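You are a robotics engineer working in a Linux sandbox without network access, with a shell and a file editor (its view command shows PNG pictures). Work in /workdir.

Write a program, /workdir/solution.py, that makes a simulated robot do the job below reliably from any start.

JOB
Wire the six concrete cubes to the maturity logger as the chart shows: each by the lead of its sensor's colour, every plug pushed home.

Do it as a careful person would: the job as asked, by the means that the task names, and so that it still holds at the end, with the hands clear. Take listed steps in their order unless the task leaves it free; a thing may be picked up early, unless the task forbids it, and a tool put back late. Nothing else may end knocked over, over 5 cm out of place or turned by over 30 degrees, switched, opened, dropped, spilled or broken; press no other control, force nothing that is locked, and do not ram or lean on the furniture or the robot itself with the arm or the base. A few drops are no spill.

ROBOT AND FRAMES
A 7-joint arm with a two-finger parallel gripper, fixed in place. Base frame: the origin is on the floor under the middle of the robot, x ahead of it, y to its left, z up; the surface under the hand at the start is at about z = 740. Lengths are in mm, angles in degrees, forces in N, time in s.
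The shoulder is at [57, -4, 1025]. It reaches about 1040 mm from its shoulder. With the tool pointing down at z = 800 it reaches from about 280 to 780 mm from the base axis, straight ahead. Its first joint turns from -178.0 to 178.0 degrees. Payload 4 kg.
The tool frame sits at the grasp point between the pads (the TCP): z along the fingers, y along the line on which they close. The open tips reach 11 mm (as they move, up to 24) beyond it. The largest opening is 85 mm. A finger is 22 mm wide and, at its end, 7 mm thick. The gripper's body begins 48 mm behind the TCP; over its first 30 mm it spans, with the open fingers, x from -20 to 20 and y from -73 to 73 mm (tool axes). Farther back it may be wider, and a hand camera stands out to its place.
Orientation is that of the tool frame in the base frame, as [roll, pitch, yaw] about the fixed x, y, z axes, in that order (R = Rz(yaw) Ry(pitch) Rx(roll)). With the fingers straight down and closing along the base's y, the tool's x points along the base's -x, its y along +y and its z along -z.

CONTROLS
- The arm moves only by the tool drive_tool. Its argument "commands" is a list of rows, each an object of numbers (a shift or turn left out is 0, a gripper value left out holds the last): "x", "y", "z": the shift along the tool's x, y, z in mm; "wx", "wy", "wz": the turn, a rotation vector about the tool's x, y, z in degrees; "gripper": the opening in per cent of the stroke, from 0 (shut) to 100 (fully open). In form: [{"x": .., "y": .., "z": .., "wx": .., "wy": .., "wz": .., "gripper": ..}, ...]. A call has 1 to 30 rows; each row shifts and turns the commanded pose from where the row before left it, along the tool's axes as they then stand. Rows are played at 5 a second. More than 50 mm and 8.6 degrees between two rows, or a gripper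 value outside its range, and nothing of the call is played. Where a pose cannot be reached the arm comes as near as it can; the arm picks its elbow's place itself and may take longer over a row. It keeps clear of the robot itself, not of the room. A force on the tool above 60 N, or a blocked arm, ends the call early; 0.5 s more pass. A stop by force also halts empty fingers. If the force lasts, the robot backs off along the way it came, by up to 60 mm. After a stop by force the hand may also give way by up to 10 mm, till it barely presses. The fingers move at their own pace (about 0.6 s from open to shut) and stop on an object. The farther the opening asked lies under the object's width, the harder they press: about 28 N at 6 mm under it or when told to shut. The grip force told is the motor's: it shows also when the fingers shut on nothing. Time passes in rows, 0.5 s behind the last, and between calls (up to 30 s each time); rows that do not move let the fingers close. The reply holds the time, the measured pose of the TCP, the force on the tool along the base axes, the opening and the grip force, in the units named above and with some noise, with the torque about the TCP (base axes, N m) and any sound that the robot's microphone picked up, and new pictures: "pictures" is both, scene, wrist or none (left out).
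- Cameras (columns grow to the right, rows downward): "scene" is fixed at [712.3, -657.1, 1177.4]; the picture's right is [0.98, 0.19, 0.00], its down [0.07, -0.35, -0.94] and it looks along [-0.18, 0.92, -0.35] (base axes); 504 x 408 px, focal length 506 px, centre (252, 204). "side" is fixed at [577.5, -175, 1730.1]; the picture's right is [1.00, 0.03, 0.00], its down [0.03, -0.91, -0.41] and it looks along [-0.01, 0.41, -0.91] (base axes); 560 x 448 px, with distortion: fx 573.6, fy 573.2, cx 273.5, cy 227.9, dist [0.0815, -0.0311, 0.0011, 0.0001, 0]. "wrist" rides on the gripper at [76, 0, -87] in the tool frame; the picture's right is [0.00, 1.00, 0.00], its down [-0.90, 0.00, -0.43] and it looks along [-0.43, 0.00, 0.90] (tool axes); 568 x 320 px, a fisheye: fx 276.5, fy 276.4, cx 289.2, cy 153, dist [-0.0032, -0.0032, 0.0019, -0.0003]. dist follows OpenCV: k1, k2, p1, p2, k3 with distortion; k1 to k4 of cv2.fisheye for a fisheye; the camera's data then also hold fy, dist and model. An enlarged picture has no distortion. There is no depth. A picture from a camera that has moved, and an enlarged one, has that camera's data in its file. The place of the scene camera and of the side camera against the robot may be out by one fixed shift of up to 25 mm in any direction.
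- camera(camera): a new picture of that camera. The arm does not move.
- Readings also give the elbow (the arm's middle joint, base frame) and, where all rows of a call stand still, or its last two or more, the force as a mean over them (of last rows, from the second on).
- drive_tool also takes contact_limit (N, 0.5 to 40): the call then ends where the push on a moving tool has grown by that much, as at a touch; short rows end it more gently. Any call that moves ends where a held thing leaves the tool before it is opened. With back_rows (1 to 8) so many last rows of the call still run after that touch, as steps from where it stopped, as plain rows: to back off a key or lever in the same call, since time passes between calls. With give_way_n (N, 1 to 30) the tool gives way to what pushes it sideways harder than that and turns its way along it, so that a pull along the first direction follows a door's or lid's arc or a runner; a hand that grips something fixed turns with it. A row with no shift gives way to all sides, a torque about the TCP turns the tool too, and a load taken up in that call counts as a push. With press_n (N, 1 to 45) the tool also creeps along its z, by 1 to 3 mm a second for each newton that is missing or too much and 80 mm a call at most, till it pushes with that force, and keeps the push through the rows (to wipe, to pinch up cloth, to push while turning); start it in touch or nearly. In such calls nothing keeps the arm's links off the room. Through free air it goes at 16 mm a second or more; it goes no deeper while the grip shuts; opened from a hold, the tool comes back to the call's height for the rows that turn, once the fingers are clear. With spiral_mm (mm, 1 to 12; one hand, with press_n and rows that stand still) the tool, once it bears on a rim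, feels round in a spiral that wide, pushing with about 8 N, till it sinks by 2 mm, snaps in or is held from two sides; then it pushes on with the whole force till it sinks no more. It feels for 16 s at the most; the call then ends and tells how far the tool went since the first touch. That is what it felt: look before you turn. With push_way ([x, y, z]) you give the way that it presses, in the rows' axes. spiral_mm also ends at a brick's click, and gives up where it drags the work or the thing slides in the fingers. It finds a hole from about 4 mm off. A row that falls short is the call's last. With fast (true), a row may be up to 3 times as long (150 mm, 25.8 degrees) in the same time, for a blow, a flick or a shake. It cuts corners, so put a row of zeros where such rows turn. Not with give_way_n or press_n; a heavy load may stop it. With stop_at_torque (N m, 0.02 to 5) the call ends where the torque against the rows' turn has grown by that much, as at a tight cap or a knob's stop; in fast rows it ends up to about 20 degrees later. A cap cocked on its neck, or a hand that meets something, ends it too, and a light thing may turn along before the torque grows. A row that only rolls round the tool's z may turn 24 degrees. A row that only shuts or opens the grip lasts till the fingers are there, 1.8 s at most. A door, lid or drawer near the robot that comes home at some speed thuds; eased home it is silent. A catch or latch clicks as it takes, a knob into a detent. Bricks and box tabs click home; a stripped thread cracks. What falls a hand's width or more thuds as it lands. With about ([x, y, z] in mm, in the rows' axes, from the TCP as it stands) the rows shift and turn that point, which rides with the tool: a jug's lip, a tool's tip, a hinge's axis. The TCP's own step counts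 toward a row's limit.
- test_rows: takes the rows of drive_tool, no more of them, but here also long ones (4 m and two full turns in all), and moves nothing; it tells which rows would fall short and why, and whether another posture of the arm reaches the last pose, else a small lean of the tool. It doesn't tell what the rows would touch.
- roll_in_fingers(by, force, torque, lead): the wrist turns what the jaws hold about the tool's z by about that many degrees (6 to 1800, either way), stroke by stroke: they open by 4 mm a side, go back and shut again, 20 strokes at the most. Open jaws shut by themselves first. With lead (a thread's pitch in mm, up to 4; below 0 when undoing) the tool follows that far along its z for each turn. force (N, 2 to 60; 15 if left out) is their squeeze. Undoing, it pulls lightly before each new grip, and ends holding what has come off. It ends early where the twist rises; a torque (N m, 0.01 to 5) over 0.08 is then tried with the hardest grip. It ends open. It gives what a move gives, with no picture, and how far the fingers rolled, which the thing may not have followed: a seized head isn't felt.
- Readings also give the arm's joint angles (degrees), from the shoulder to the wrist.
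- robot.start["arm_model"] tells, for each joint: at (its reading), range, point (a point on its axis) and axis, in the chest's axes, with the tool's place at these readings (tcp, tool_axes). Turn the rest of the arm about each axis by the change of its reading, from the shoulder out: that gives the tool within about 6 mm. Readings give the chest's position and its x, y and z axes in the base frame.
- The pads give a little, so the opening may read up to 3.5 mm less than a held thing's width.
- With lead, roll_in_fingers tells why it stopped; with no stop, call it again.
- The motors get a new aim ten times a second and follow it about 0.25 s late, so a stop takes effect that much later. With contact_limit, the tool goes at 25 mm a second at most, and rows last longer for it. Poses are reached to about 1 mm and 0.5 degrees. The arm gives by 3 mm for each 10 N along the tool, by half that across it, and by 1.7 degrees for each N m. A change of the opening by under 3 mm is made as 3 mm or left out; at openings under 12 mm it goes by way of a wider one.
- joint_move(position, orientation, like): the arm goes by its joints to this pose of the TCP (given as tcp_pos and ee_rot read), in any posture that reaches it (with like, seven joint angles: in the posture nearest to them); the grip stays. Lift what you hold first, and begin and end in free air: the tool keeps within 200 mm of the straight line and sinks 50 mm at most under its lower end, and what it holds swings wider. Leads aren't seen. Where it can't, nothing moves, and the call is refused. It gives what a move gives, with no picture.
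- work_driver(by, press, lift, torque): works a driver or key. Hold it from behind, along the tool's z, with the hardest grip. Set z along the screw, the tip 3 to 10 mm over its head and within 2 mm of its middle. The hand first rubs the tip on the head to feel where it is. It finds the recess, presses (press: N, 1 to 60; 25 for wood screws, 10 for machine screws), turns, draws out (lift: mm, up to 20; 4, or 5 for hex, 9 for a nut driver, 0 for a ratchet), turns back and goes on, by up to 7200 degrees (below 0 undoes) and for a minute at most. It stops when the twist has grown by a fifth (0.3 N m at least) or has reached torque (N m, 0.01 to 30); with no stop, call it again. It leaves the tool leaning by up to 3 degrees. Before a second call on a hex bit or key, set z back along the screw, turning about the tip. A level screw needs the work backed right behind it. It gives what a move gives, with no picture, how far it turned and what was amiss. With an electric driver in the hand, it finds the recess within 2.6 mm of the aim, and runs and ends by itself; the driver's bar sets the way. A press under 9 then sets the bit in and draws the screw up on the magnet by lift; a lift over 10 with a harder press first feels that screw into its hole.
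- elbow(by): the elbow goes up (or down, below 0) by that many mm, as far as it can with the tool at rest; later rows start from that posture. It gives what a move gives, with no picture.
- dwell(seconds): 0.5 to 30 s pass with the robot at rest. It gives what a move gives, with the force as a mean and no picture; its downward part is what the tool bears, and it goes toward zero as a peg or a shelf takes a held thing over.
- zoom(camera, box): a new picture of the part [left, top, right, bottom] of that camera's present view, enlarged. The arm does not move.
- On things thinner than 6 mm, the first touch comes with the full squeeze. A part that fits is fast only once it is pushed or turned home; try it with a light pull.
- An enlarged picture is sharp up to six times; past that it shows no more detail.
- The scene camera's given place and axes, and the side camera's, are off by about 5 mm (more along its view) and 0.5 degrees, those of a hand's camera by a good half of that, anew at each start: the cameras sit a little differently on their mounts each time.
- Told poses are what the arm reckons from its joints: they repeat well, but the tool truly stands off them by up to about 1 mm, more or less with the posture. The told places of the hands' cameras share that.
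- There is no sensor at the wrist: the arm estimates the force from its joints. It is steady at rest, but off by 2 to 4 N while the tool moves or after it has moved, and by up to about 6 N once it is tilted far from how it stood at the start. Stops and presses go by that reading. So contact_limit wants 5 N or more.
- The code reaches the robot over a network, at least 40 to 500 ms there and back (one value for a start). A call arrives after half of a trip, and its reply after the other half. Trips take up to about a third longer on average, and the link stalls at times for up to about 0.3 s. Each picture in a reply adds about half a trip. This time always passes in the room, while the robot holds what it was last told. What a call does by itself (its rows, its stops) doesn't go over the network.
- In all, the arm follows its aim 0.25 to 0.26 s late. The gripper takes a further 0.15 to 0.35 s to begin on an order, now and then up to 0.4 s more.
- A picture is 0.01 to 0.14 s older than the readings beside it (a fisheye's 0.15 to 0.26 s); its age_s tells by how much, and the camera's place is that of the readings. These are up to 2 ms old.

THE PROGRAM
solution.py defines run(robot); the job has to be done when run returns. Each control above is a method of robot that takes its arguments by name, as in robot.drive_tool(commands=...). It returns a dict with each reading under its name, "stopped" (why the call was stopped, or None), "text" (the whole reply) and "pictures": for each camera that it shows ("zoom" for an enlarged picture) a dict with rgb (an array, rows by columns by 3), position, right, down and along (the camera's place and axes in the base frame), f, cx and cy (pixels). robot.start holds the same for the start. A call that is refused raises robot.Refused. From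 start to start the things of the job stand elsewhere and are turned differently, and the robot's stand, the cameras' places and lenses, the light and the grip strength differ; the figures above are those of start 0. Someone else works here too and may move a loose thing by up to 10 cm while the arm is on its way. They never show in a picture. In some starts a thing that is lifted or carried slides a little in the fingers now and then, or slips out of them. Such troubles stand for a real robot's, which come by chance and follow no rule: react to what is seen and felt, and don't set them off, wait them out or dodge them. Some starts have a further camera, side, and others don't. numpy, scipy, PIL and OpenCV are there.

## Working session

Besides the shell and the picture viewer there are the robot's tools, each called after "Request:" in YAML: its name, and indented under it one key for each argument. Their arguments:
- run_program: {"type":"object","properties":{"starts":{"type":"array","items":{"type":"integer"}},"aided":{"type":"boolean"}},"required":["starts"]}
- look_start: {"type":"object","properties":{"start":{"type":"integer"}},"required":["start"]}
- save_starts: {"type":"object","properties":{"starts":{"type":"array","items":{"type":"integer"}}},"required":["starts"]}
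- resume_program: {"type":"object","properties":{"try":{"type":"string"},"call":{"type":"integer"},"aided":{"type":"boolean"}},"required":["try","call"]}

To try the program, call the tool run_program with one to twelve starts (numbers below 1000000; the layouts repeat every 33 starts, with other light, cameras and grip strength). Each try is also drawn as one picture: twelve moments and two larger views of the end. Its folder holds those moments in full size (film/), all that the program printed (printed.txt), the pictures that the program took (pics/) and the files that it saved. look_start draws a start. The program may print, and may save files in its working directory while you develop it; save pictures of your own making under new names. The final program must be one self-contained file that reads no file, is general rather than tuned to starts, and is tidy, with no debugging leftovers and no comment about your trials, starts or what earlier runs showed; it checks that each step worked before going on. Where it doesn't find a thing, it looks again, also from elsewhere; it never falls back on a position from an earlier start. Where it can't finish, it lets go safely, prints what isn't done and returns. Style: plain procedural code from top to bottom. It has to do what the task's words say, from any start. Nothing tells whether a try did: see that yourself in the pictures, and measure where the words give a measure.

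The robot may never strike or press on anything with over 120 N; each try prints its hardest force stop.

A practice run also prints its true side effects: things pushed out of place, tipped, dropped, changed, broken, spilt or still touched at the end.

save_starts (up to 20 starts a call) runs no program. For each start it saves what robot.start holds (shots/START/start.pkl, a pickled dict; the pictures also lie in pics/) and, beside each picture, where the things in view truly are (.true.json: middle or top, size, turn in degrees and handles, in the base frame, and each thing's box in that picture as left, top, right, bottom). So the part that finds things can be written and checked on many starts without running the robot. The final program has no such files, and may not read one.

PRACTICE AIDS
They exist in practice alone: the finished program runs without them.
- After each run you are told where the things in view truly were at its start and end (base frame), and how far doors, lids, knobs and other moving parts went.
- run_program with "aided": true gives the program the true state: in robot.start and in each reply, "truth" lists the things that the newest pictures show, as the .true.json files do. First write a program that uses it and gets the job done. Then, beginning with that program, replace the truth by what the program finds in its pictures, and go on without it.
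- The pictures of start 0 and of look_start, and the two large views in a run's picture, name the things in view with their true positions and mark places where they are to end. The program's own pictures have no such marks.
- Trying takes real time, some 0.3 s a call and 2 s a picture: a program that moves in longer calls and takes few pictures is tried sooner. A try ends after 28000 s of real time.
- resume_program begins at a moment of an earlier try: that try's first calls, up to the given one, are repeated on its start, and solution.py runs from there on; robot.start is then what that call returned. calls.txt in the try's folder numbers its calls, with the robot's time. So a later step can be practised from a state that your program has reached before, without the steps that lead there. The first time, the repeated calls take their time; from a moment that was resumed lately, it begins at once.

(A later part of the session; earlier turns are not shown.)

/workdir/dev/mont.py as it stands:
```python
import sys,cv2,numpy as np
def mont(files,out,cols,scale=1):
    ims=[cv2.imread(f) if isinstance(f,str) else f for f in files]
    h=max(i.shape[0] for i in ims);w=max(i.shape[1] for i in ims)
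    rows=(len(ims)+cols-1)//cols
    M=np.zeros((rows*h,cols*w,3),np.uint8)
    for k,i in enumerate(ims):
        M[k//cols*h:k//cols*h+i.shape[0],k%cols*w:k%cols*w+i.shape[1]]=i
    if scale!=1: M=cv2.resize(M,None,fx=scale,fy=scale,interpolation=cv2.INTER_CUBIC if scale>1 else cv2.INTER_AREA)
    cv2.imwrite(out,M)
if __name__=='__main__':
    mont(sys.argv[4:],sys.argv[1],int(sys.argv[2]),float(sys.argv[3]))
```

```bash
cd /workdir; cat dev/p2*.py dev/p3*.py dev/p5*.py dev/p6*.py
```

```text
# ---------------------------------------------------------------- seeing the logger

def orange_places(pictures):
    """Places where the pictures show the logger's orange, the largest patch first."""
    found = []
    for picture in pictures:
        hsv = cv2.cvtColor(cv2.GaussianBlur(picture["rgb"], (3, 3), 0), cv2.COLOR_RGB2HSV)
        mask = cv2.morphologyEx(cv2.inRange(hsv, (8, 150, 60), (20, 255, 255)), cv2.MORPH_OPEN, np.ones((3, 3)))
        count, _, stats, middles = cv2.connectedComponentsWithStats(mask)
        for i in range(1, count):
            if sight_lines(picture, middles[i])[2] < -0.1:
                place = at_height(picture, middles[i], (BENCH_Z + LOGGER_TOP) / 2)
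                area = stats[i, cv2.CC_STAT_AREA] * (np.linalg.norm(place - picture["position"]) / picture["f"]) ** 2
                if 250 < np.hypot(*place[:2]) < 850:
                    found.append((area, place))
    return [place for _, place in sorted(found, key=lambda item: -item[0])]


def socket_row(picture, near, half, angles):
    """The best match for six white rings in a row: its score, middle and heading."""
    grid = top_grid(np.array([*near[:2], LOGGER_TOP]), half, 1.0)
    grey = np.nan_to_num(sample(picture, grid).mean(2))
    radius = np.hypot(*np.mgrid[-13:14, -13:14])
    ring = cv2.GaussianBlur(((radius > 2.5) & (radius < RING_RADIUS)).astype(np.float32), (0, 0), 0.8)
    match = np.pad(cv2.matchTemplate(grey, ring, cv2.TM_CCOEFF_NORMED), 13)
    match = cv2.dilate(np.clip(match, 0, 1), np.ones((3, 3)))
    best = (0.0, near, 0.0)
    for angle in angles:
        steps = np.round((np.arange(6)[:, None] - 2.5) * SOCKET_PITCH * level(-angle)[[1, 0]]).astype(int)
        score = np.mean([np.roll(match, step, (0, 1)) for step in steps], 0)
        if score.max() > best[0]:
            best = (score.max(), grid.reshape(-1, 3)[score.argmax()], angle)
    return best


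def fit_circle(picture, near, radius, leeway):
    """A level circular edge of about this radius: its middle, its radius and the share of it seen."""
    spokes = level(np.arange(0, 360, 5.0))
    step = 0.15
    centre = np.array(near, float)
    for band in (leeway, leeway / 2, 1.2):
        radii = radius + np.arange(-band, band + step, step)
        colours = sample(picture, centre + spokes[:, None] * radii[None, :, None])
        colours = cv2.GaussianBlur(colours, (9, 1), 1.5)
        edges = np.nan_to_num(np.linalg.norm(np.gradient(colours, axis=1), axis=2))
        clear = edges.max(1) > max(1.0, 0.2 * np.percentile(edges.max(1), 80))
        if clear.sum() < 20:
            return centre, radius, 0.0
        points = spokes[clear, :2] * radii[edges.argmax(1)][clear, None]
        fit = least_squares(lambda c: np.linalg.norm(points - c[:2], axis=1) - c[2], [0, 0, radius],
                            loss="cauchy", f_scale=0.25)
        centre[:2] += fit.x[:2]
    return centre, fit.x[2], np.sum(np.abs(fit.fun) < 0.4) / len(spokes)


def socket_places(middle, angle):
    return middle + (np.arange(6)[:, None] - 2.5) * SOCKET_PITCH * level(angle)


def ring_sighting(picture, middle, angle):
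    """Which of the logger's rings show clearly, and at which pixels."""
    score, seen, _ = socket_row(picture, middle, 110, [angle])
    guess = seen if score > 0.6 and np.linalg.norm(seen - middle) < 15 else middle
    fits = [fit_circle(picture, place, RING_RADIUS, 4) for place in socket_places(guess, angle)]
    clear = [k for k, (_, radius, share) in enumerate(fits) if share > 0.6 and abs(radius - RING_RADIUS) < 0.7]
    return picture, clear, project(picture, np.array([fit[0] for fit in fits]))[clear]


def fit_logger(sightings, middle, angle):
    """The hand camera's mounting error and the logger's middle and heading, from several views."""
    def misfit(unknown):
        places = socket_places(unknown[6:9], unknown[9])
        errors = [unknown[:3] / [3, 3, 5], unknown[3:6] / 0.25, [(unknown[8] - LOGGER_TOP) / 0.1]]
        for picture, clear, pixels in sightings:
            if clear:
                scale = np.linalg.norm(middle - picture["position"]) / picture["f"]
                off = (project(corrected(picture, unknown[:6]), places[clear]) - pixels) * scale
                errors += [off.mean(0) / 0.6, 2 * np.arcsinh((off - off.mean(0)).ravel() / 0.3)]
        return np.concatenate(errors)

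    fit = least_squares(misfit, np.r_[np.zeros(6), middle, angle])
    return fit.x[:6], fit.x[6:9], fit.x[9]


# ---------------------------------------------------------------- colours and outlines

def ramp(value, low, high):
    return np.clip((value - low) / (high - low), 0, 1)


def disc(size):
    return cv2.getStructuringElement(cv2.MORPH_ELLIPSE, (size, size))


def colour_shares(rgb, usual):
    """How much each pixel looks like each lead colour, and like black; 'usual' is the bench's brightness."""
    hue, saturation, value = np.moveaxis(cv2.cvtColor(rgb.astype(np.float32), cv2.COLOR_RGB2HSV), -1, 0)
    lit = ramp(value / usual, 0.3, 0.45)
    shares = {name: lit * ramp(np.abs(wrap(hue - own)), width + 8, width) * ramp(saturation, pale, pale + 0.12)
              for name, (own, width, pale) in HUES.items()}
    yellowness = (rgb[..., :2].min(-1) - np.float32(rgb[..., 2])) / usual
    shares["yellow"] *= ramp(yellowness - np.median(yellowness[value > 0.7 * usual]), 0.1, 0.24)
    tinge = max(0.09, np.median(saturation[value > 0.7 * usual]) - 0.15)
    shares["white"] = ramp(saturation, tinge + 0.08, tinge) * ramp(value / usual, 0.7, 0.9)
    shares["black"] = ramp(value / usual, 0.62, 0.42) * ramp(saturation, 0.55, 0.4)
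    return shares


def edge_directions(colours):
    """For each pixel the doubled angle of its edge, as a complex number of size 1 where the edge is clear."""
    colours = cv2.GaussianBlur(np.log(colours + 20), (0, 0), 0.8)
    slope = np.nan_to_num(np.gradient(colours, axis=1) - 1j * np.gradient(colours, axis=0))
    return (slope ** 2).sum(2) / ((np.abs(slope) ** 2).sum(2) + 6e-4)


def outline_match(edges, outline, normals):
    """How well an outline, given in pixels to the right and up, fits at each pixel."""
    reach = int(np.abs(outline).max()) + 2
    kernel = np.zeros((2 * reach + 1,) * 2, complex)
    columns, rows = np.round(outline[:, :2] * [1, -1]).astype(int).T + reach
    np.add.at(kernel, (rows, columns), np.exp(2j * np.radians(normals)) / len(outline))
    return (cv2.filter2D(edges.real.copy(), -1, kernel.real.copy(), borderType=cv2.BORDER_CONSTANT)
            + cv2.filter2D(edges.imag.copy(), -1, kernel.imag.copy(), borderType=cv2.BORDER_CONSTANT))


def peaks(score, least, apart):
    """The rows and columns of a map's peaks, the highest first."""
    score = score.astype(np.float32)
    rows, columns = np.nonzero((score >= cv2.dilate(score, np.ones((apart, apart)))) & (score > least))
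    order = np.argsort(-score[rows, columns])
    return rows[order], columns[order]


# ---------------------------------------------------------------- seeing the cubes

def sensors_in(picture, near, half):
    """The sensors round a place: discs with a dark hole. Each has its score, place and colour."""
    grid = top_grid(np.array([*near[:2], SENSOR_TOP]), half, 1.0)
    colours = sample(picture, grid)
    around = np.arange(0, 360, 3.0)
    rim = outline_match(edge_directions(colours), SENSOR_RADIUS * level(around), around)
    value = np.nan_to_num(colours.max(2))
    hole = 1 - cv2.erode(value, np.ones((5, 5))) / (cv2.blur(value, (17, 17)) + 1)
    score = rim * (0.6 + 0.4 * ramp(hole, 0.1, 0.35))
    found = []
    for row, column in zip(*peaks(score, 0.4, 41)):
        face = grid[row, column] + level(around)[:, None] * np.arange(8, 16)[:, None]
        rgb = np.nanmedian(sample(picture, face), (0, 1))
        found.append({"score": score[row, column], "place": grid[row, column], "rgb": rgb})
    return found


def colour_misfits(rgb):
    """How far a colour is from each lead colour."""
    hue, saturation, _ = cv2.cvtColor(np.float32([[rgb]]), cv2.COLOR_RGB2HSV)[0, 0]
    misfits = {name: abs(wrap(hue - own)) / 30 + 2 * ramp(saturation, 0.25, 0.05) for name, (own, _, _) in HUES.items()}
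    misfits["white"] = 8 * saturation
    return np.array([misfits[name] for name in COLOURS])


def cube_under(picture, sensor, angle):
    """The obstacle that the cube under a sensor makes, found by the edges of its top."""
    grid = top_grid(np.array([*sensor[:2], CUBE_TOP]), 95, 1.0)
    edges = edge_directions(sample(picture, grid))
    best = (-1.0, None, None)
    for facing in angle + np.arange(-44, 45, 2.0):
        normals = np.repeat(facing + np.arange(4) * 90, 45)
        outline = CUBE_SIDE / 2 * level(normals) + np.tile(np.arange(-44, 45, 2), 4)[:, None] * level(normals + 90)
        score = outline_match(edges, outline, normals)[75:116, 75:116]
        if score.max() > best[0]:
            best = (score.max(), grid[75:116, 75:116].reshape(-1, 3)[score.argmax()], facing)
    return block(best[1] - UP * CUBE_SIDE / 2, best[2], [CUBE_SIDE] * 3)


def hole_near(picture, near, leeway):
    """The socket's dark hole near a place, and how well it matches."""
    step, reach = 0.2, 35
    grid = top_grid(near, leeway + reach * step, step)
    value = np.nan_to_num(sample(picture, grid).max(2))
    dark = np.hypot(*np.mgrid[-reach:reach + 1, -reach:reach + 1]) * step < HOLE_RADIUS
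    match = cv2.matchTemplate(-value, cv2.GaussianBlur(dark.astype(np.float32), (0, 0), 2), cv2.TM_CCOEFF_NORMED)
    return grid[reach:-reach, reach:-reach].reshape(-1, 3)[match.argmax()], match.max()


# ---------------------------------------------------------------- seeing the plugs

def patch(back, front, inner, outer):
    """Points [along, across] on both sides of a plug's axis."""
    across = np.arange(inner, outer + 0.1)
    return np.stack(np.meshgrid(np.arange(back, front + 0.1), np.r_[-across, across]), -1).reshape(-1, 2)


PLUG_PATTERN = {"barrel": patch(BARREL_BACK + 1, BARREL_FRONT - 1, 0.5, 5),
                "beside": np.vstack([patch(BARREL_BACK, BARREL_FRONT, 7, 9), patch(BARREL_FRONT + 1, BARREL_FRONT + 4, 3, 7),
                                     patch(BARREL_BACK - 4, BARREL_BACK - 1, 0.5, 7)]),
                "boot": patch(BOOT_END + 2, BARREL_BACK - 1, 0.5, 2),
                "beside boot": patch(BOOT_END, BARREL_BACK - 2, 6, 8)}


def plug_score(mean_over, own, black):
    """How much like a plug something is, from the means of two maps over the parts of the pattern."""
    body = mean_over(own, "barrel") - mean_over(own, "beside")
    boot = mean_over(black, "boot") - 0.6 * mean_over(black, "beside boot")
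    return body * (0.5 + 0.5 * np.clip(boot, 0, 1))


def shares_of(picture):
    return colour_shares(picture["rgb"], np.percentile(picture["rgb"].max(2), 65))


def score_at(picture, own, black, place, pin):
    """The score for a plug at a place, with its pin along a direction."""
    across = np.cross(pin, place - picture["position"])
    axes = np.array([pin, across / np.linalg.norm(across)])
    return plug_score(lambda image, part: np.nan_to_num(sample(picture, place + PLUG_PATTERN[part][None] @ axes, image)).mean(),
                      own, black)


def plugs_in(picture, colour, near, half):
    """The plugs of a colour that lie level round a place, the clearest first."""
    shares = shares_of(picture)
    if colour != "white":
        gleam = int(5 * picture["f"] / np.linalg.norm(near - picture["position"])) * 2 + 1
        closed = cv2.morphologyEx(np.float32(shares[colour]), cv2.MORPH_CLOSE, disc(gleam))
        shares[colour] = np.where(picture["rgb"].max(2) > 235, closed, shares[colour])
    grid = top_grid(near, half, 1.0)
    own, black = (np.nan_to_num(sample(picture, grid, shares[name])) for name in (colour, "black"))
    headings = np.arange(0, 360, 10.0)
    scores = []
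    for way in headings:
        def mean_over(image, part):
            columns, rows = np.round(PLUG_PATTERN[part] @ level(np.array([way, way + 90]))[:, :2] * [1, -1]).astype(int).T + 28
            kernel = np.zeros((57, 57), np.float32)
            np.add.at(kernel, (rows, columns), 1 / len(rows))
            return cv2.filter2D(image, -1, kernel, borderType=cv2.BORDER_CONSTANT)
        scores.append(plug_score(mean_over, own, black))

    found = []
    for row, column in list(zip(*peaks(np.max(scores, 0), 0.2, 15)))[:5]:
        start = np.array([*grid[row, column, :2], headings[np.argmax([score[row, column] for score in scores])]])
        fit = minimize(lambda p: -score_at(picture, shares[colour], shares["black"], np.array([*p[:2], near[2]]), level(p[2])),
                       start, method="Nelder-Mead",
                       options={"initial_simplex": start + np.diag([1.0, 1.0, 4.0, 0.0])[:, :3], "xatol": 0.1, "fatol": 0.01})
        found.append({"colour": colour, "score": -fit.fun, "place": np.array([*fit.x[:2], near[2]]), "heading": fit.x[2]})
    return sorted(found, key=lambda plug: -plug["score"])


def grip_seen(picture, pose, held, slides):
    """How a plug sits in the fingers, by its barrel's two rims: it may have slid along the pads or swung between them."""
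    slide, swing = combinations(np.arange(*slides, 0.2), np.arange(-28, 28.1))

    def plug_at(slide, swing):
        pin = Rotation.from_euler("y", swing[:, None], degrees=True).apply(held["pin"])
        return held["middle"] - PINCH * held["pin"] + (PINCH + slide[:, None]) * pin, pin

    middles, pins = plug_at(slide, swing)
    colours = cv2.GaussianBlur(np.log(picture["rgb"] + np.float32(20)), (0, 0), 1.2)
    edges = np.sqrt(np.linalg.norm(np.gradient(colours, axis=0), axis=2))
    around = np.radians(np.arange(-50, 51, 10))[:, None]
    arcs = np.sin(around) * [0, 1, 0] + np.cos(around) * np.cross([0, 1, 0], pins)[:, None]

    def edge_at(along, radius):
        rims = (middles + along * pins)[:, None] + radius * arcs
        return np.nan_to_num(sample(picture, rims @ hand_axes(pose).T + pose[:3], edges)).mean(1)

    score = (edge_at(BARREL_FRONT - 0.3, PLUG_RADIUS) - edge_at(BARREL_FRONT - 2.5, PLUG_RADIUS) / 2
             + edge_at(BARREL_BACK + 0.9, BOOT_RADIUS) - edge_at(BARREL_BACK + 4, PLUG_RADIUS) / 2)
    best = np.argmax(score - 0.002 * np.abs(slide) - 0.004 * np.abs(swing))
    middles, pins = plug_at(slide, swing - np.clip(0.35 * swing, -2, 2))
    return dict(held, middle=middles[best], pin=pins[best], slide=slide[best], swing=swing[best], score=score[best])


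def look_at_grip(job, held, slides):
    centre = in_base(present_pose(job), [held["middle"] + np.mean(slides) * held["pin"]])[0]
    return grip_seen(close_up(job, centre, 32 + np.ptp(slides) / 2), present_pose(job), held, slides)


def sits_well(grip, leeway=0.0):
    """Whether a plug is held so that it can be set into a hole: held farther back it skews, and swung it buckles."""
    return grip["score"] > 0.62 - leeway / 50 and -5.5 - leeway < grip["slide"] < 4.3 + leeway and abs(grip["swing"]) < 11 + leeway


def socket_seen(picture, hole, end):
    """Where a socket's ring or a sensor stands, by the part of its outline that a plug can't hide, and how well that matches."""
    arcs = [(RING_RADIUS, 0, np.arange(-120, 121, 3))]
    if end == "sensor":
        arcs = [(SENSOR_RADIUS, CUBE_TOP - SENSOR_TOP, np.arange(-81, 82, 3)), (SENSOR_RADIUS - 1, 0, np.r_[111:151:3, -150:-110:3])]
    towards, middle = heading(picture["position"] - hole), project(picture, hole)
    outline, onward = (project(picture, np.vstack([hole + z * UP + radius * level(towards + turn + around) for radius, z, around in arcs]))
                       for turn in (0, 1))
    match = outline_match(edge_directions(np.float32(picture["rgb"])), (outline - middle) * [1, -1], 90 - heading(onward - outline))
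    grid = top_grid(hole, 3 if end == "logger" else 14, 0.2)
    match = np.nan_to_num(sample(picture, grid, cv2.GaussianBlur(match, (0, 0), 1.5)))
    return grid.reshape(-1, 3)[match.argmax()], match.max()


def rise_seen(picture, hole):
    """How far a plug stands above its seat, by where its black boot begins: infinite if there is none, None if it isn't clear."""
    if hole_near(picture, hole, 3)[1] > 0.8:
        return np.inf
    rises = np.arange(-7, 17, 0.1)
    strip = hole + (SEATED_BOOT + rises[:, None, None]) * UP + BOOT_RADIUS * level(heading(picture["position"] - hole) + np.arange(-24, 25, 6))
    light = np.log(np.nan_to_num(sample(picture, strip).max(2)) + 20).mean(1)
    steps = np.correlate(light, np.r_[np.ones(25), -np.ones(25)] / 25, "valid")
    rise = rises[25 + steps.argmax()]
    return rise if steps.max() > 0.55 and rise > -1.5 else None


# ---------------------------------------------------------------- the survey

def find_logger(job):
    """Find the logger, set the bench's frame by it and measure the hand camera's mounting error."""
    around = [520 * level(way) + UP * LOGGER_TOP for way in (0.0, 35.0, -35.0, 70.0, -70.0)]
    for place in orange_places(job["robot"].start["pictures"].values())[:3] + around:
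        place = place + 50 * level(heading(place))
        score, middle, angle = socket_row(look_at(job, place, 380, 300), place, 260, np.arange(0, 180, 1.5))
        if score > 0.7:
            break
    else:
        return False
    if level(angle + 90) @ (middle - job["arm"]["shoulder"]) < 0:
        angle += 180
    place_logger(job, middle, angle)
    bearing = heading(middle - job["arm"]["shoulder"])
    views = ((0, 0, 330), (-100, 0, 230), (-50, -20, 240), (0, 35, 260), (50, -20, 240), (100, 0, 230))
    sightings = [ring_sighting(look_at(job, middle, distance, 110, slope, bearing + turn), middle, angle)
                 for turn, slope, distance in views]
    job["camera error"], middle, angle = fit_logger(sightings, middle, angle)
    place_logger(job, middle, angle)
    log(job, "logger", score, middle, angle, job["camera error"], [len(s[1]) for s in sightings], to_bench(job, job["arm"]["shoulder"]))  # DEV
    return True


def place_logger(job, middle, angle):
    job.update(origin=middle * [1, 1, 0], angle=angle, bench=np.c_[level(angle), level(angle + 90), UP])
    job["obstacles"].update(logger=bench_block(job, [-106, -50, BENCH_Z], [106, 50, LOGGER_TOP]),
                            feet=bench_block(job, [-12, -70, BENCH_Z], [12, 70, BENCH_Z + 7]),
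                            wall=bench_block(job, [-900, -900, 0], [-610, 900, 2000]))
    job["walls"] = [POST, job["obstacles"]["wall"]]
    job["obstacles"]["cubes"] = bench_block(job, [-520, -60, BENCH_Z], [520, 70, SENSOR_TOP])


def place_cube(job, colour, picture, sensor):
    job["sensors"][colour] = hole_near(picture, sensor, 4)[0]
    job["obstacles"][colour, "cube"] = cube_under(picture, job["sensors"][colour], job["angle"])
    job["obstacles"][colour, "sensor"] = block(job["sensors"][colour] - 8 * UP, job["angle"], [34, 34, 16])


def find_cubes(job):
    """Find the six sensors, tell their colours apart and note where their cubes stand."""
    seen = []
    for along, away, slope in ((-300, 10, 0), (300, 10, 0), (-220, 30, 20), (220, 30, 20), (-420, 60, 10), (420, 60, 10)):
        place = from_bench(job, [along, away, SENSOR_TOP])
        picture = look_at(job, place, 320, 220, slope, job["angle"] + 90)
        for sensor in sensors_in(picture, place, 240):
            if sensor["score"] > 0.55 and hole_near(picture, sensor["place"], 4)[1] > 0.8:
                if all(np.linalg.norm(sensor["place"] - other["place"]) > 50 for other in seen):
                    seen.append(dict(sensor, picture=picture))
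        if len(seen) >= 6:
            seen = sorted(seen, key=lambda sensor: -sensor["score"])[:6]
            for sensor, colour in zip(*linear_sum_assignment([colour_misfits(sensor["rgb"]) for sensor in seen])):
                place_cube(job, COLOURS[colour], seen[sensor]["picture"], seen[sensor]["place"])
            del job["obstacles"]["cubes"]
            log(job, "cubes", {c: to_bench(job, p)[:2].round().tolist() for c, p in job["sensors"].items()})  # DEV
            return True
    return False


def find_cube_again(job, colour):
    """Look for a sensor round the place where it last stood."""
    place = job["sensors"][colour]
    for slope in (0, 25):
        picture = look_at(job, place, 300, 190, slope, job["angle"] + 90)
        for sensor in sensors_in(picture, place, 150):
            if sensor["score"] > 0.45 and COLOURS[colour_misfits(sensor["rgb"]).argmin()] == colour:
                log(job, " cube again", sensor["score"], sensor["place"] - place)  # DEV
                place_cube(job, colour, picture, sensor["place"])
                return


def find_chart(job):
    """Read the chart and note where it stands."""
    for along, distance, slope in ((0, 440, 55), (-120, 400, 60), (120, 400, 60), (0, 550, 50), (0, 360, 65)):
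        place = from_bench(job, [along, 410, BENCH_Z + 130])
        found = read_chart(look_at(job, place, distance, 280, slope, job["angle"] + 90), job["angle"])
        if found:
            job["channels"], stand = found
            centre = on_chart(stand, 0.0, CHART_SIZE[1] / 2)
            job["obstacles"]["chart"] = block(centre + 40 * level(stand[2] + 90) - 23 * UP, stand[2],
                                              [CHART_SIZE[0] + 10, 100, CHART_SIZE[1] + 10], CHART_LEAN)
            log(job, "chart", job["channels"], to_bench(job, [*stand[:2], 0]))  # DEV
            return True
    return False
```

```bash
cd /workdir; cat dev/ed.py; cat dev/sm.py; cat dev/multi.py; cat dev/rp.py; cat dev/t34.py; cat old/test21.py | tail -60; ls runs | tail -15; nproc
```

```text
def sub(path, old, new):
    s=open(path).read()
    assert s.count(old)==1,(path,old[:50],s.count(old))
    open(path,'w').write(s.replace(old,new))
def between(path, a, b, new):
    s=open(path).read();i=s.index(a);j=s.index(b,i) if b else len(s)
    open(path,'w').write(s[:i]+new+s[j:])
P1,P2,P3,P4,P5,P6,P7,P8=['/workdir/dev/'+n for n in('p1_core.py','p2_see.py','p3_things.py','p4_chart.py','p5_plugs.py','p6_survey.py','p7_pick.py','p8_plug.py')]
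import sys,glob,re
# sm.py RUN [starts]: one line for each connect
for run in sorted(glob.glob('/workdir/runs/%s_start*'%sys.argv[1].zfill(3))):
    s=run.split('start')[1]
    if len(sys.argv)>2 and s not in sys.argv[2:]: continue
    out='START '+s
    for ln,l in enumerate(open(run+'/log.txt'),1):
        l=l.replace(', ',',').replace('.0,',',').replace('.0]',']');w=l.split()
        k=w[2]
        if k=='==': out+='\n L%d %s %s%s:'%(ln,w[1],w[3][0],w[4][0].upper())
        elif k in('red','green','blue','white','yellow','purple'): out+=' c'+('^' if ',746]' not in w[3] else '')+('0' if w[-1]=='None' else '')
        elif k=='near': out+=(' n0' if w[3]=='[]' else '')
        elif k=='grasp': out+=' g0' if w[3]=='None' else ' ~' if w[3].split(',')[2]=='True' else ''
        elif k=='take':
            ok=0.8<float(w[7])<9 if w[3]=='drawing' else 9<float(w[7])<13.5
            out+=' %s'%{'p':'T','f':'f','d':'d'}[w[3][0]]+('' if ok else '(w%s)'%w[7][:-1])+('(t%s)'%w[5][:-1] if float(w[5])>2.2 else '')
        elif k=='grip': out+='' if -5.5<float(w[3])<3.1 and abs(int(w[4]))<7 and float(w[5])>0.6 else '(%s,%s,%s)'%(w[3][:-1],w[4],w[5])
        elif k=='laid': out+=('s' if w[-1]=='True' else 'l') if w[3]=='True' else 'L!'
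        elif k=='hole': out+=' H'+('' if float(w[5])>0.8 else '(m%s)'%w[5])+('' if -7<float(w[8])<6 and abs(int(w[9]))<9 and float(w[10])>0.6 else '(%s,%s,%s)'%(w[8][:-1],w[9],w[10]))
        elif k=='poke': out+='p' if float(w[5])<5.8 else 'P'
        elif k=='boot': out+=' b' if 2<float(w[3])<9 else ' B%s'%w[3][:-1]
        elif k=='bear': out+='.' if 'stopped' not in l else '!'
        elif k=='push': out+='*' if w[5]!='0' else '0'
        elif k=='seat':
            r=w[9]
            if w[5]=='-90' and r not in('None','inf') and float(r)<1: continue
            out+=('' if w[5]=='None' else ' '+w[3][0]+w[4][0].upper())+('?' if r=='None' else '=E' if r=='inf' else '=%.1f'%float(r))
        elif k=='moved':
            big=re.findall(r"'(\w)': (\d\d+)",l);out+=' <moved %s>'%' '.join(a+b for a,b in big) if big else ''
        elif k in('way','spot','logger','cubes','chart','order'): pass
        elif k=='REFUSED': out+=' R'
        elif k=='pull': out+=' U(%s)'%w[3]
        elif k=='pulled': out+='(sl%s z%s F%s)'%(w[3][:-1],w[6].split(',')[-1][:-1],w[7].split(',')[-1][:-1])
        elif k=='swept': out+=' sw%s'%w[-2][:-3]
        else: out+=' <'+' '.join(w[2:])[:60]+'>'
    print(out+'  [t %s]'%w[0])
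import sys,glob,cv2,numpy as np
from mont import mont
# multi.py RUN cols scale s:n-m ...
ims=[]
for a in sys.argv[4:]:
    s,r=a.split(':');run='/workdir/runs/%s_start%s'%(sys.argv[1].zfill(3),s)
    fs=sorted(glob.glob(run+'/pics/*zoom.png'),key=lambda f:int(f.split('/')[-1].split('_')[0]))
    for part in r.split(','):
        x,*y=part.split('-')
        for n in range(int(x),int(y[0] if y else x)+1):
            i=cv2.imread(fs[n-1]);cv2.putText(i,'%s#%d'%(s,n),(5,i.shape[0]-15),0,1.5,(255,0,255),3);ims.append(i)
mont(ims,'/workdir/dev/a.png',int(sys.argv[2]),float(sys.argv[3]))
from ds import *
def metas(run,s):
    d='/workdir/runs/%03d_start%s'%(run,s);f=open(d+'/meta.pkl','rb');M={}
    fs=sorted(glob.glob(d+'/pics/*zoom.png'),key=lambda f:int(f.split('/')[-1].split('_')[0]))
    try:
        while 1:
            n,meta,pose,st=pickle.load(f);M[n]=(meta,pose,st,fs[n-1])
    except EOFError: pass
    return M
def pic(M,n,corr=True):
    meta,pose,st,f=M[n];p=dict(meta,rgb=cv2.imread(f)[...,::-1].copy())
    return corrected(p,st['camera error']) if corr else p
from rp import *
import time
def job_at(M,n):
    meta,pose,st,_=M[n];job=dict(st,missed=[])
    job['reading']={'tcp_pos':pose[:3],'ee_rot':Rotation.from_matrix(hand_axes(pose)).as_euler('xyz',degrees=True),'t':0}
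    return job
def draw(p,plug,near,grasp,txt,half=75,sc=2.0):
    g=top_grid(np.array([*plug['place'][:2],plug['place'][2]-3]),half,1/sc)
    im=u8(sample(p,g));px=lambda q:(int(round((q[0]-g[0,0,0])*sc)),int(round((g[0,0,1]-q[1])*sc)))
    for key,col in(('others',(0,0,0)),('plugs',(255,0,255))):
        m=np.uint8(gaps_at(near[key],g)<0.5);cs,_=cv2.findContours(m,cv2.RETR_LIST,cv2.CHAIN_APPROX_NONE);cv2.drawContours(im,cs,-1,col,1)
    for q in near['covers']: cv2.circle(im,px(q),1,(255,255,0),-1)
    for q in near['lead'][0]: cv2.circle(im,px(q),2,(0,128,255),-1)
    if grasp:
        for sy in(-1,1):
            o=grasp['opening']/2;c=in_base(grasp['pose'],[[x,sy*y,PAD_END] for x,y in((-11,o),(11,o),(11,o+7),(-11,o+7))])
            cv2.polylines(im,[np.array([px(q) for q in c])],True,(0,0,255),1)
    cv2.putText(im,txt,(2,14),0,0.5,(200,0,0),2);return im
if __name__=='__main__':
  ims=[];cnt={};T=[]
  for d in sorted(glob.glob('runs/020_start*')):
    s=d.split('start')[1]
    if len(sys.argv)>1 and s not in sys.argv[1:]: continue
    M=metas(20,s);L=[l.replace(', ',',').split() for l in open(d+'/log.txt')]
    for i,w in enumerate(L):
        if w[2]=='==': col,end=w[3:5]
        if w[2]=='near' and w[3]!='[]' and L[i+1][2]=='take':
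            if s=='17' and int(w[1][1:])>85: continue
            n=int(w[1][1:]);job=job_at(M,n);p=pic(M,n);pose=M[n][1]
            c=in_base(pose,[[0,0,20]])[0];c[2]=PLUG_Z
            pl=loose_plugs(job,p,col,c,50,0.36)
            if not pl: print(s,n,'none');continue
            plug=min(pl,key=lambda q:np.linalg.norm(q['place']-c))
            t=time.time();near=surroundings(p,plug);g=grasp_for(job,plug,p);T.append(time.time()-t)
            tk=L[i+1];old='plugging' if tk[3]=='True' else 'fetching';k=g and g['kind']
            bad=not 9<float(tk[7])<13.5
            key=(old,k,bad);cnt[key]=cnt.get(key,0)+1
            if k!=old or len(near['covers']) or bad:
                ims.append(draw(p,plug,near,g,'%s#%d %s %s>%s %d t%.0f w%.0f'%(s,n,col[0],old[0],k and k[0],g['cost'] if g else 0,float(tk[5]),float(tk[7]))))
  print(cnt,np.mean(T),len(ims));mont(ims,'dev/a.png',6)
    print("plugged", len(job["plugged"]), "t", job["reading"]["t"])  # DEV


def log(job, *items):
    def short(v):
        if isinstance(v, (float, np.floating)): return '%.2f' % v
        if isinstance(v, np.ndarray): return str(np.round(v, 1).tolist())
        return str(v).replace('np.float64', '').replace('np.float32', '')
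    with open('log.txt', 'a') as f:
        print('%.0f #%d' % (job['reading']['t'], job.get('n', 0)), *map(short, items), file=f)


def keep(job, picture):
    import pickle
    job['n'] = job.get('n', 0) + 1
    meta = {k: v for k, v in picture.items() if k != 'rgb'}
    state = {k: v for k, v in job.items() if k not in ('robot', 'reading', 'lens', 'clutter')}
    with open('meta.pkl', 'ab') as f:
        pickle.dump((job['n'], meta, present_pose(job), state), f)


def moved_cubes(job, picture, along):
    out = {}
    for colour, place in job["first"].items():
        if abs(to_bench(job, place)[0] - along) < 180:
            found = [s for s in sensors_in(picture, place, 90) if np.linalg.norm(s["place"] - place) < 80]
            out[colour[0]] = round(np.linalg.norm(found[0]["place"] - place)) if found else None
    return out

_dg, _sp, _lo = drawing_grasp, stand_plug, lead_order
_seen = set()
def drawing_grasp(job, plug, near):
    g = _dg(job, plug, near)
    if g and job.get("force"): g["cost"] -= 80
    return g
_pg = plugging_grasp
def plugging_grasp(job, plug, near):
    return None if job.get("force") else _pg(job, plug, near)
_ld = lay_down
def lay_down(job, *a, **k):
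    job["force"] = False
    close_up(job, in_base(present_pose(job), [[0, 0, 20]])[0], 90)
    return _ld(job, *a, **k)
_si = set_in
def set_in(job, held, end, blind):
    if end == "logger" and len(job["plugged"]) == 2 and not _seen:
        _seen.add(1)
        place = from_bench(job, [-30, -25, LOGGER_TOP + 8])
        pose = pose_with(held["middle"], place, job["angle"] - 60, 50)
        log(job, "TEST top", travel(job, shifted(pose, UP * 30), CARRY_HEIGHT, 30))
        go(job, pose, step=4, contact_limit=6); let_go(job, 28, UP * 55)
        job["fallen"] = True
        return None, True
    return _si(job, held, end, blind)
def stand_plug(job, colour, end):
    job["force"] = True
    return _sp(job, colour, end)
def lead_order(job):
    _seen.clear()
    return _lo(job)[:2]
024_start44
025_start44
026_start44
027_start47
027_start49
027_start53
027_start54
027_start56
027_start59
027_start64
027_start70
027_start71
027_start77
027_start83
027_start91
2
```

```bash
cd /workdir; python3 dev/sm.py 27 64 54 56 59 | cut -c1-260; sed -n 320,360p runs/027_start64/log.txt | cut -c1-200
```

```text
START 54
 L18 #13 bL: c fs T(w0.0) c dl fl fl T HP b...*=0.4
 L68 #26 bS: c T HP b......*=0.7
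 L88 #33 gL: c T HP b....*=0.3
 L109 #41 gS: c T HP b....*=0.6
 L127 #48 pL: c fs T(7.8,0,0.79) T HP b...*=0.4
 L150 #56 pS: c T HP b......*=0.7
 L170 #63 yL: c fs T H(m0.71)P b....*=0.7
 L192 #70 yS: c fs T HP b....*=0.4
 L214 #77 wL: c T H(m0.36)P b......*? wL=4.3 wL=4.1 U(11.60)(sl-0.2 z9.7 F-0.6) sw70s T(-4.4,-7,1.06) H(m0.33)pP b......*? wL=3.2 wL=2.7 U(11.60)(sl-1.8 z8.7 F-0.1) sw70s T H(m0.33)P b.....*? wL=3.8 wL=3.4 U(12.00)(sl-1.0 z8.8 F-0.6) sw70s T H(m0.33)P b......*
 L313 #120 wS: c fs T HP b....*=0.3
 L335 #127 rL: c0 c fs T(9.0,0,0.44) T(5.8,0,0.75) T HP b.....*=0.3
 L363 #136 rS: c0 c n0 c ~ ~ f(w2.8) c f(w2.4) c n0 c n0 c n0 c n0 d(t2.8)l T HP b....*=0.6 wL=4.0 wL=3.6
 L489 #194 wL: U(11.60)(sl-1.0 z9.2 F-0.8) sw70s T(-6.2,-2,1.12) T(-6.8,0,1.01) T(-8.2,3,0.99)s T(-18.8,0,1.07) T(-22.4,-2,0.84) T(-23.0,-4,0.72)l fs T H(m0.35)pP b.....*? wL=3.8 wL=3.3 U(11.60)(sl-1.6 z8.3 F1.9) sw69s T H(m0.35)pP b.....*? wL=3.7 wL=3.5 U(11.
 L642 #261 wL: U(12.40)(sl-1.6 z10.1 F0.3) sw70s T(-6.4,1,1.05) T(-9.2,0,1.02) T H(m0.33)P b.....*? wL=4.5 wL=4.4 U(12.40)(sl-1.0 z10.4 F-0.5) sw70s T(-7.4,1,1.07) T H(m0.34)P b.....*? wL? wL=3.8 wL? U(11.60)(sl-1.4 z9.2 F-1.6) sw70s T(-3.2,7,1.11) H(m0.34)P b
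 L794 #323 wL: U(11.60)(sl-2.0 z10.2 F-1.1) sw68s T H(m0.36)P b........*? wL=4.5 wL=4.2 U(11.60)(sl-1.4 z9.9 F0.5) sw69s T(-6.0,1,1.09) T(-10.4,0,1.03) T H(m0.35)P b.........*? wL=4.5 wL=4.0 U(11.60)(sl-2.4 z10.5 F0.2) sw70s T H(m0.35)P b.......*? wL=3.9 wL=3.
START 56
 L18 #13 bL: c fs T HP b....*=0.2
 L45 #22 bS: c fs T(7.4,-2,0.79) T HP b....*=0.6
 L69 #30 wL: c T HP b....*=0.4
 L87 #37 wS: c T HP b....*=-0.1
 L105 #44 pL: c ~ dl T HP b..*=-0.2
 L128 #52 pS: c fl f(t3.3)s T(5.0,13,0.84) T Hpppppppl fs T(-17.2,1,0.81) T(-7.6,-2,0.73) T(-3.8,-1,0.60)s Tl n0 c^0
 L204 #86 gL: c T HP b....*=-0.2
 L222 #93 gS: c T HP b....*=0.4
 L240 #100 rL: c T HP b...*=0.4
 L257 #107 rS: c fl T HP b.............0 b....*=0.2
 L297 #116 yL: c T HP b.....*=0.3
 L316 #123 yS: c T HP b....*=0.1 R
 L357 #141 pS: c^0 R R R
 L397 #165 pS: c^0 R R R
 L437 #189 pS: c^0 R  [t 2625]
START 59
 L18 #13 bL: c fs T HP b...*=-0.0
 L38 #20 bS: c fs T HP b....*=0.2
 L60 #27 wL: c fl T HP b...*=-0.0
 L84 #35 wS: c T HP b...*=0.1
 L101 #42 gL: c T HP b...*=-0.3
 L118 #49 gS: c T HP b....*=0.2
 L136 #56 rL: c fs T HP b...*=-0.4
 L157 #63 rS: c T HP b...*=0.2
 L174 #70 pL: c fs T HP b....*=-0.5
 L196 #77 pS: c ~ f(t4.1)l T HP b.....*=0.1
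 L222 #85 yL: c T H(m0.80)P b....*=-0.0
 L240 #92 yS: c fs T(w0.0) c f(t3.6)s T(w0.0) c f(w2.7) c f(t2.3) <FORCE [-16,-32,1] [-197,152,835]> <STOPPED None>L! c T(0.6,-8,0.61) <FORCE [-12,-16,5] [-176,204,800]> <STOPPED None>L! c f(t6.3) <FORCE [-14,-14,1] [-151,230,835]> <STOPPED None>L! c fl fs T(w
 L388 #141 yS: c T(-3.0,-9,0.93) <FORCE [-9,19,-5] [259,130,930]> <STOPPED None> <CARRY FAILED 12.40> <FORCE [-7,14,-7] [250,129,960]>s T(-5.2,-15,0.83) T(-11.8,-18,0.88) T(-17.0,4,0.70)s T(-17.6,3,0.87) T <FORCE [-4,14,-3] [265,92,929]> <STOPPED None> <CARRY 
 L528 #182 yS: c^ ~ ~ c^ g0 c^ ~ g0 c^ ~ ~ f(w5.9)(t4.0) c g0 c f(w4.1) c n0 c g0 c n0 c0 c0
 L662 #261 yS: c g0 c g0 c n0 c0 <moved r16>  [t 4157]
START 64
 L18 #13 bL: c fs T HP b...*=-0.1
 L38 #20 bS: c fs T(9.6,-1,0.59) T(9.2,-1,0.78) T(8.8,-2,0.84)s T(8.8,-3,0.75) T HP b....*=-0.1
 L71 #31 wL: c fs T(w0.0)(t3.8) c T HP b....*=0.1
 L99 #40 wS: c n0 c n0 d(w0.0)(t4.4) c fs T(-12.0,0,1.05) T(-11.2,1,1.06) T(-10.6,1,1.10)s T(-19.2,-2,1.07) T(-21.6,2,0.54) T HP b...*=-0.0
 L142 #56 pL: c T HPs T HP b....*=-0.0
 L168 #66 pS: c T HP b......!.0 b......!.0 b....!.0=2.9 pS=3.4 U(12.50)(sl-1.2 z-10.9 F-12.4) U(2.30) b.....*=0.5
 L222 #81 gL: c fs T H(m0.75)P b..........*=2.7 gL=2.6 U(11.80)(sl-1.0 z7.6 F-0.5) sw70 <FORCE [-21,-33,-27] [-15,160,960]> <STOPPED None>L! <FORCE [-3,-8,-9] [2,134,955]> c fs T(-11.8,-4,0.93) T(-7.0,-2,0.81) T HP b..*=0.4
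 L285 #102 gS: c T HP b....*=-0.0
 L303 #109 yL: c fs T HP b.....*=-0.1
 L326 #116 yS: c T H(m0.75)P B0.00 B0.00? yS? <cube again 0.98 [-22,22,0]> yS=E yS=E c^ f(w0.0)(t8.8) c n0
 L380 #152 rL: c fs T HP b....*=-0.2
 L402 #159 rS: c T HP b....*=0.3 R R <MISS [11.1,10.6,-11.4,-362.2,0.3,0.2] [-0.8,3.6,0.2]> R pS? <cube again 0.77 [33,15,0]> pS=0.4
 L450 #179 yS: c n0 R <MISS [10.6,11,-4.9,-358.6,1.1,0.6] [-1.6,2.7,-0.3]> R
 L499 #211 yS: c n0 R <MISS [10.2,9.6,-4.2,-358.9,1.1,0.6] [-0.9,3.6,0.4]>
 L547 #243 yS: c n0 R <MISS [10.7,9.8,-4.5,-358.6,1,0.2] [-0.7,4.1,-0.5]> <moved y31 p36>  [t 2962]
1552 #114   bear (30, 0, 0) [7.0, -0.3, 0.9] [24.7, -0.2, -2.0] [-1.7, -0.1, 1.1] 6.80 0 
1553 #114   bear (36, 0, 0) [5.1, 0.1, 0.9] [25.8, 0.6, -1.3] [-6.4, 0.3, 0.5] 6.80 1 
1555 #114   bear (26, 0, 0) [0.1, -0.3, 0.6] [27.7, 0.9, -1.5] [-6.3, 0.4, 0.5] 6.80 1 
1557 #114   bear (7, 0, 0) [-9.3, -0.4, 0.7] [9.1, -1.3, 1.7] [-6.2, 1.1, -0.9] 6.80 1 
1557 #114  push 6.80 click 1
1563 #116  seat yellow logger None match 0.78 rise -0.10 off 0.45
1563 #116 == yellow sensor
1563 #116   way 25.50 25.50 n 5 turn 157.43 flips 0 top 1019.77 q [44.0, 25.0, 32.0, 86.0, -18.0, 55.0, 14.0]
1577 #117 yellow [((0.96), [14.0, 231.0, 746.0], 126)] ('plugging', 12, [0.0, 50.0, 0.0], False)
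1582 #117   way 14.81 41.01 n 5 turn 58.49 flips 0 top 1021.44 q [1.0, 56.0, 0.0, 82.0, 114.0, -56.0, -54.0]
1597 #118  near [((1.0), [-0.0, 0.6], -3)]
1597 #118  grasp ('plugging', 0, False, None)
1605 #118  take plugging touch 0.73 width 11.80 miss 2.33 up 1.20
1606 #119  grip -0.80 -1 0.95
1608 #119   way 29.89 29.89 n 6 turn 171.68 flips 0 top 940.00 q [-30.0, 57.0, 0.0, 47.0, 141.0, -85.0, 106.0]
1627 #120  hole facing -65.00 0.75 [-0.1, 2.7] fit -0.20 1 1.15
1633 #121  poke [1.0, 0.0] depth 15.76 fit -0.20 -1 1.12 tip [0.6, -0.0, -16.1]
1638 #121  boot 0.00 [0.5, 0.5, 0.3]
1638 #121  push 0.00 click 0
1643 #122  boot 0.00 [-0.5, -0.1, -0.4]
1643 #122  push 0.00 click 0
1649 #124  seat yellow sensor None match 0.22 rise None off 17.93
1649 #124   way 2.46 2.46 n 1 turn -25.04 flips 0 top 970.01 q [-32.0, 40.0, 0.0, 74.0, 139.0, -63.0, 95.0]
1655 #125  seat yellow sensor -90 match 0.17 rise None off 5.55
1655 #125   way 19.88 19.88 n 2 turn -179.92 flips 0 top 1049.07 q [-7.0, 44.0, 39.0, 49.0, 136.0, -90.0, -100.0]
1668 #126  cube again 0.98 [-22.0, 22.0, 0.0]
1668 #126   way 22.24 22.24 n 3 turn 144.70 flips 0 top 1054.88 q [12.0, 17.0, 45.0, 102.0, 128.0, -45.0, 70.0]
1682 #127  seat yellow sensor -125 match 0.92 rise inf off 0.72
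1682 #127   way 15.96 15.96 n 3 turn 69.98 flips 0 top 1050.00 q [-26.0, 60.0, 17.0, 35.0, 132.0, -102.0, 113.0]
1690 #128  seat yellow sensor -55 match 0.89 rise inf off 0.57
1690 #128   way 60.70 60.70 n 4 turn -245.73 flips 0 top 1050.00 q [75.0, 46.0, 102.0, 121.0, 117.0, -68.0, -115.0]
1707 #129   way 15.62 15.62 n 5 turn -23.26 flips 0 top 1050.00 q [30.0, 50.0, 83.0, 82.0, 119.0, -76.0, -138.0]
1717 #130 yellow [((0.8), [323.0, -0.0, 846.0], -148)] ('fetching', 79, [0.0, -10.0, 0.0], False)
1721 #130   way 18.80 18.80 n 3 turn 176.25 flips 0 top 1010.12 q [4.0, 51.0, 37.0, 55.0, 149.0, -72.0, 14.0]
1734 #131  near [((0.74), [9.6, -1.4], 3)]
1734 #131  grasp ('fetching', 63, False, np.False_)
1740 #131  take fetching touch 8.80 width 0.00 miss 9.55 up 1.20
1742 #131   way 36.32 36.32 n 7 turn -156.02 flips 0 top 1050.00 q [75.0, 46.0, 102.0, 121.0, 117.0, -68.0, -115.0]
1759 #132   way 15.62 15.62 n 5 turn -23.18 flips 0 top 1050.00 q [30.0, 50.0, 83.0, 82.0, 119.0, -76.0, -138.0]
1769 #133   way 5.40 5.40 n 1 turn 31.57 flips 0 top 1019.77 q [66.0, 47.0, 87.0, 86.0, 121.0, -77.0, -136.0]
1775 #134   way 8.13 8.13 n 1 turn 17.72 flips 0 top 1028.99 q [77.0, 32.0, 56.0, 96.0, 142.0, -52.0, -148.0]
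```

```bash
cd /workdir/dev; python3 multi.py 27 4 0.42 64:114-125
```

```text
(no output)
```

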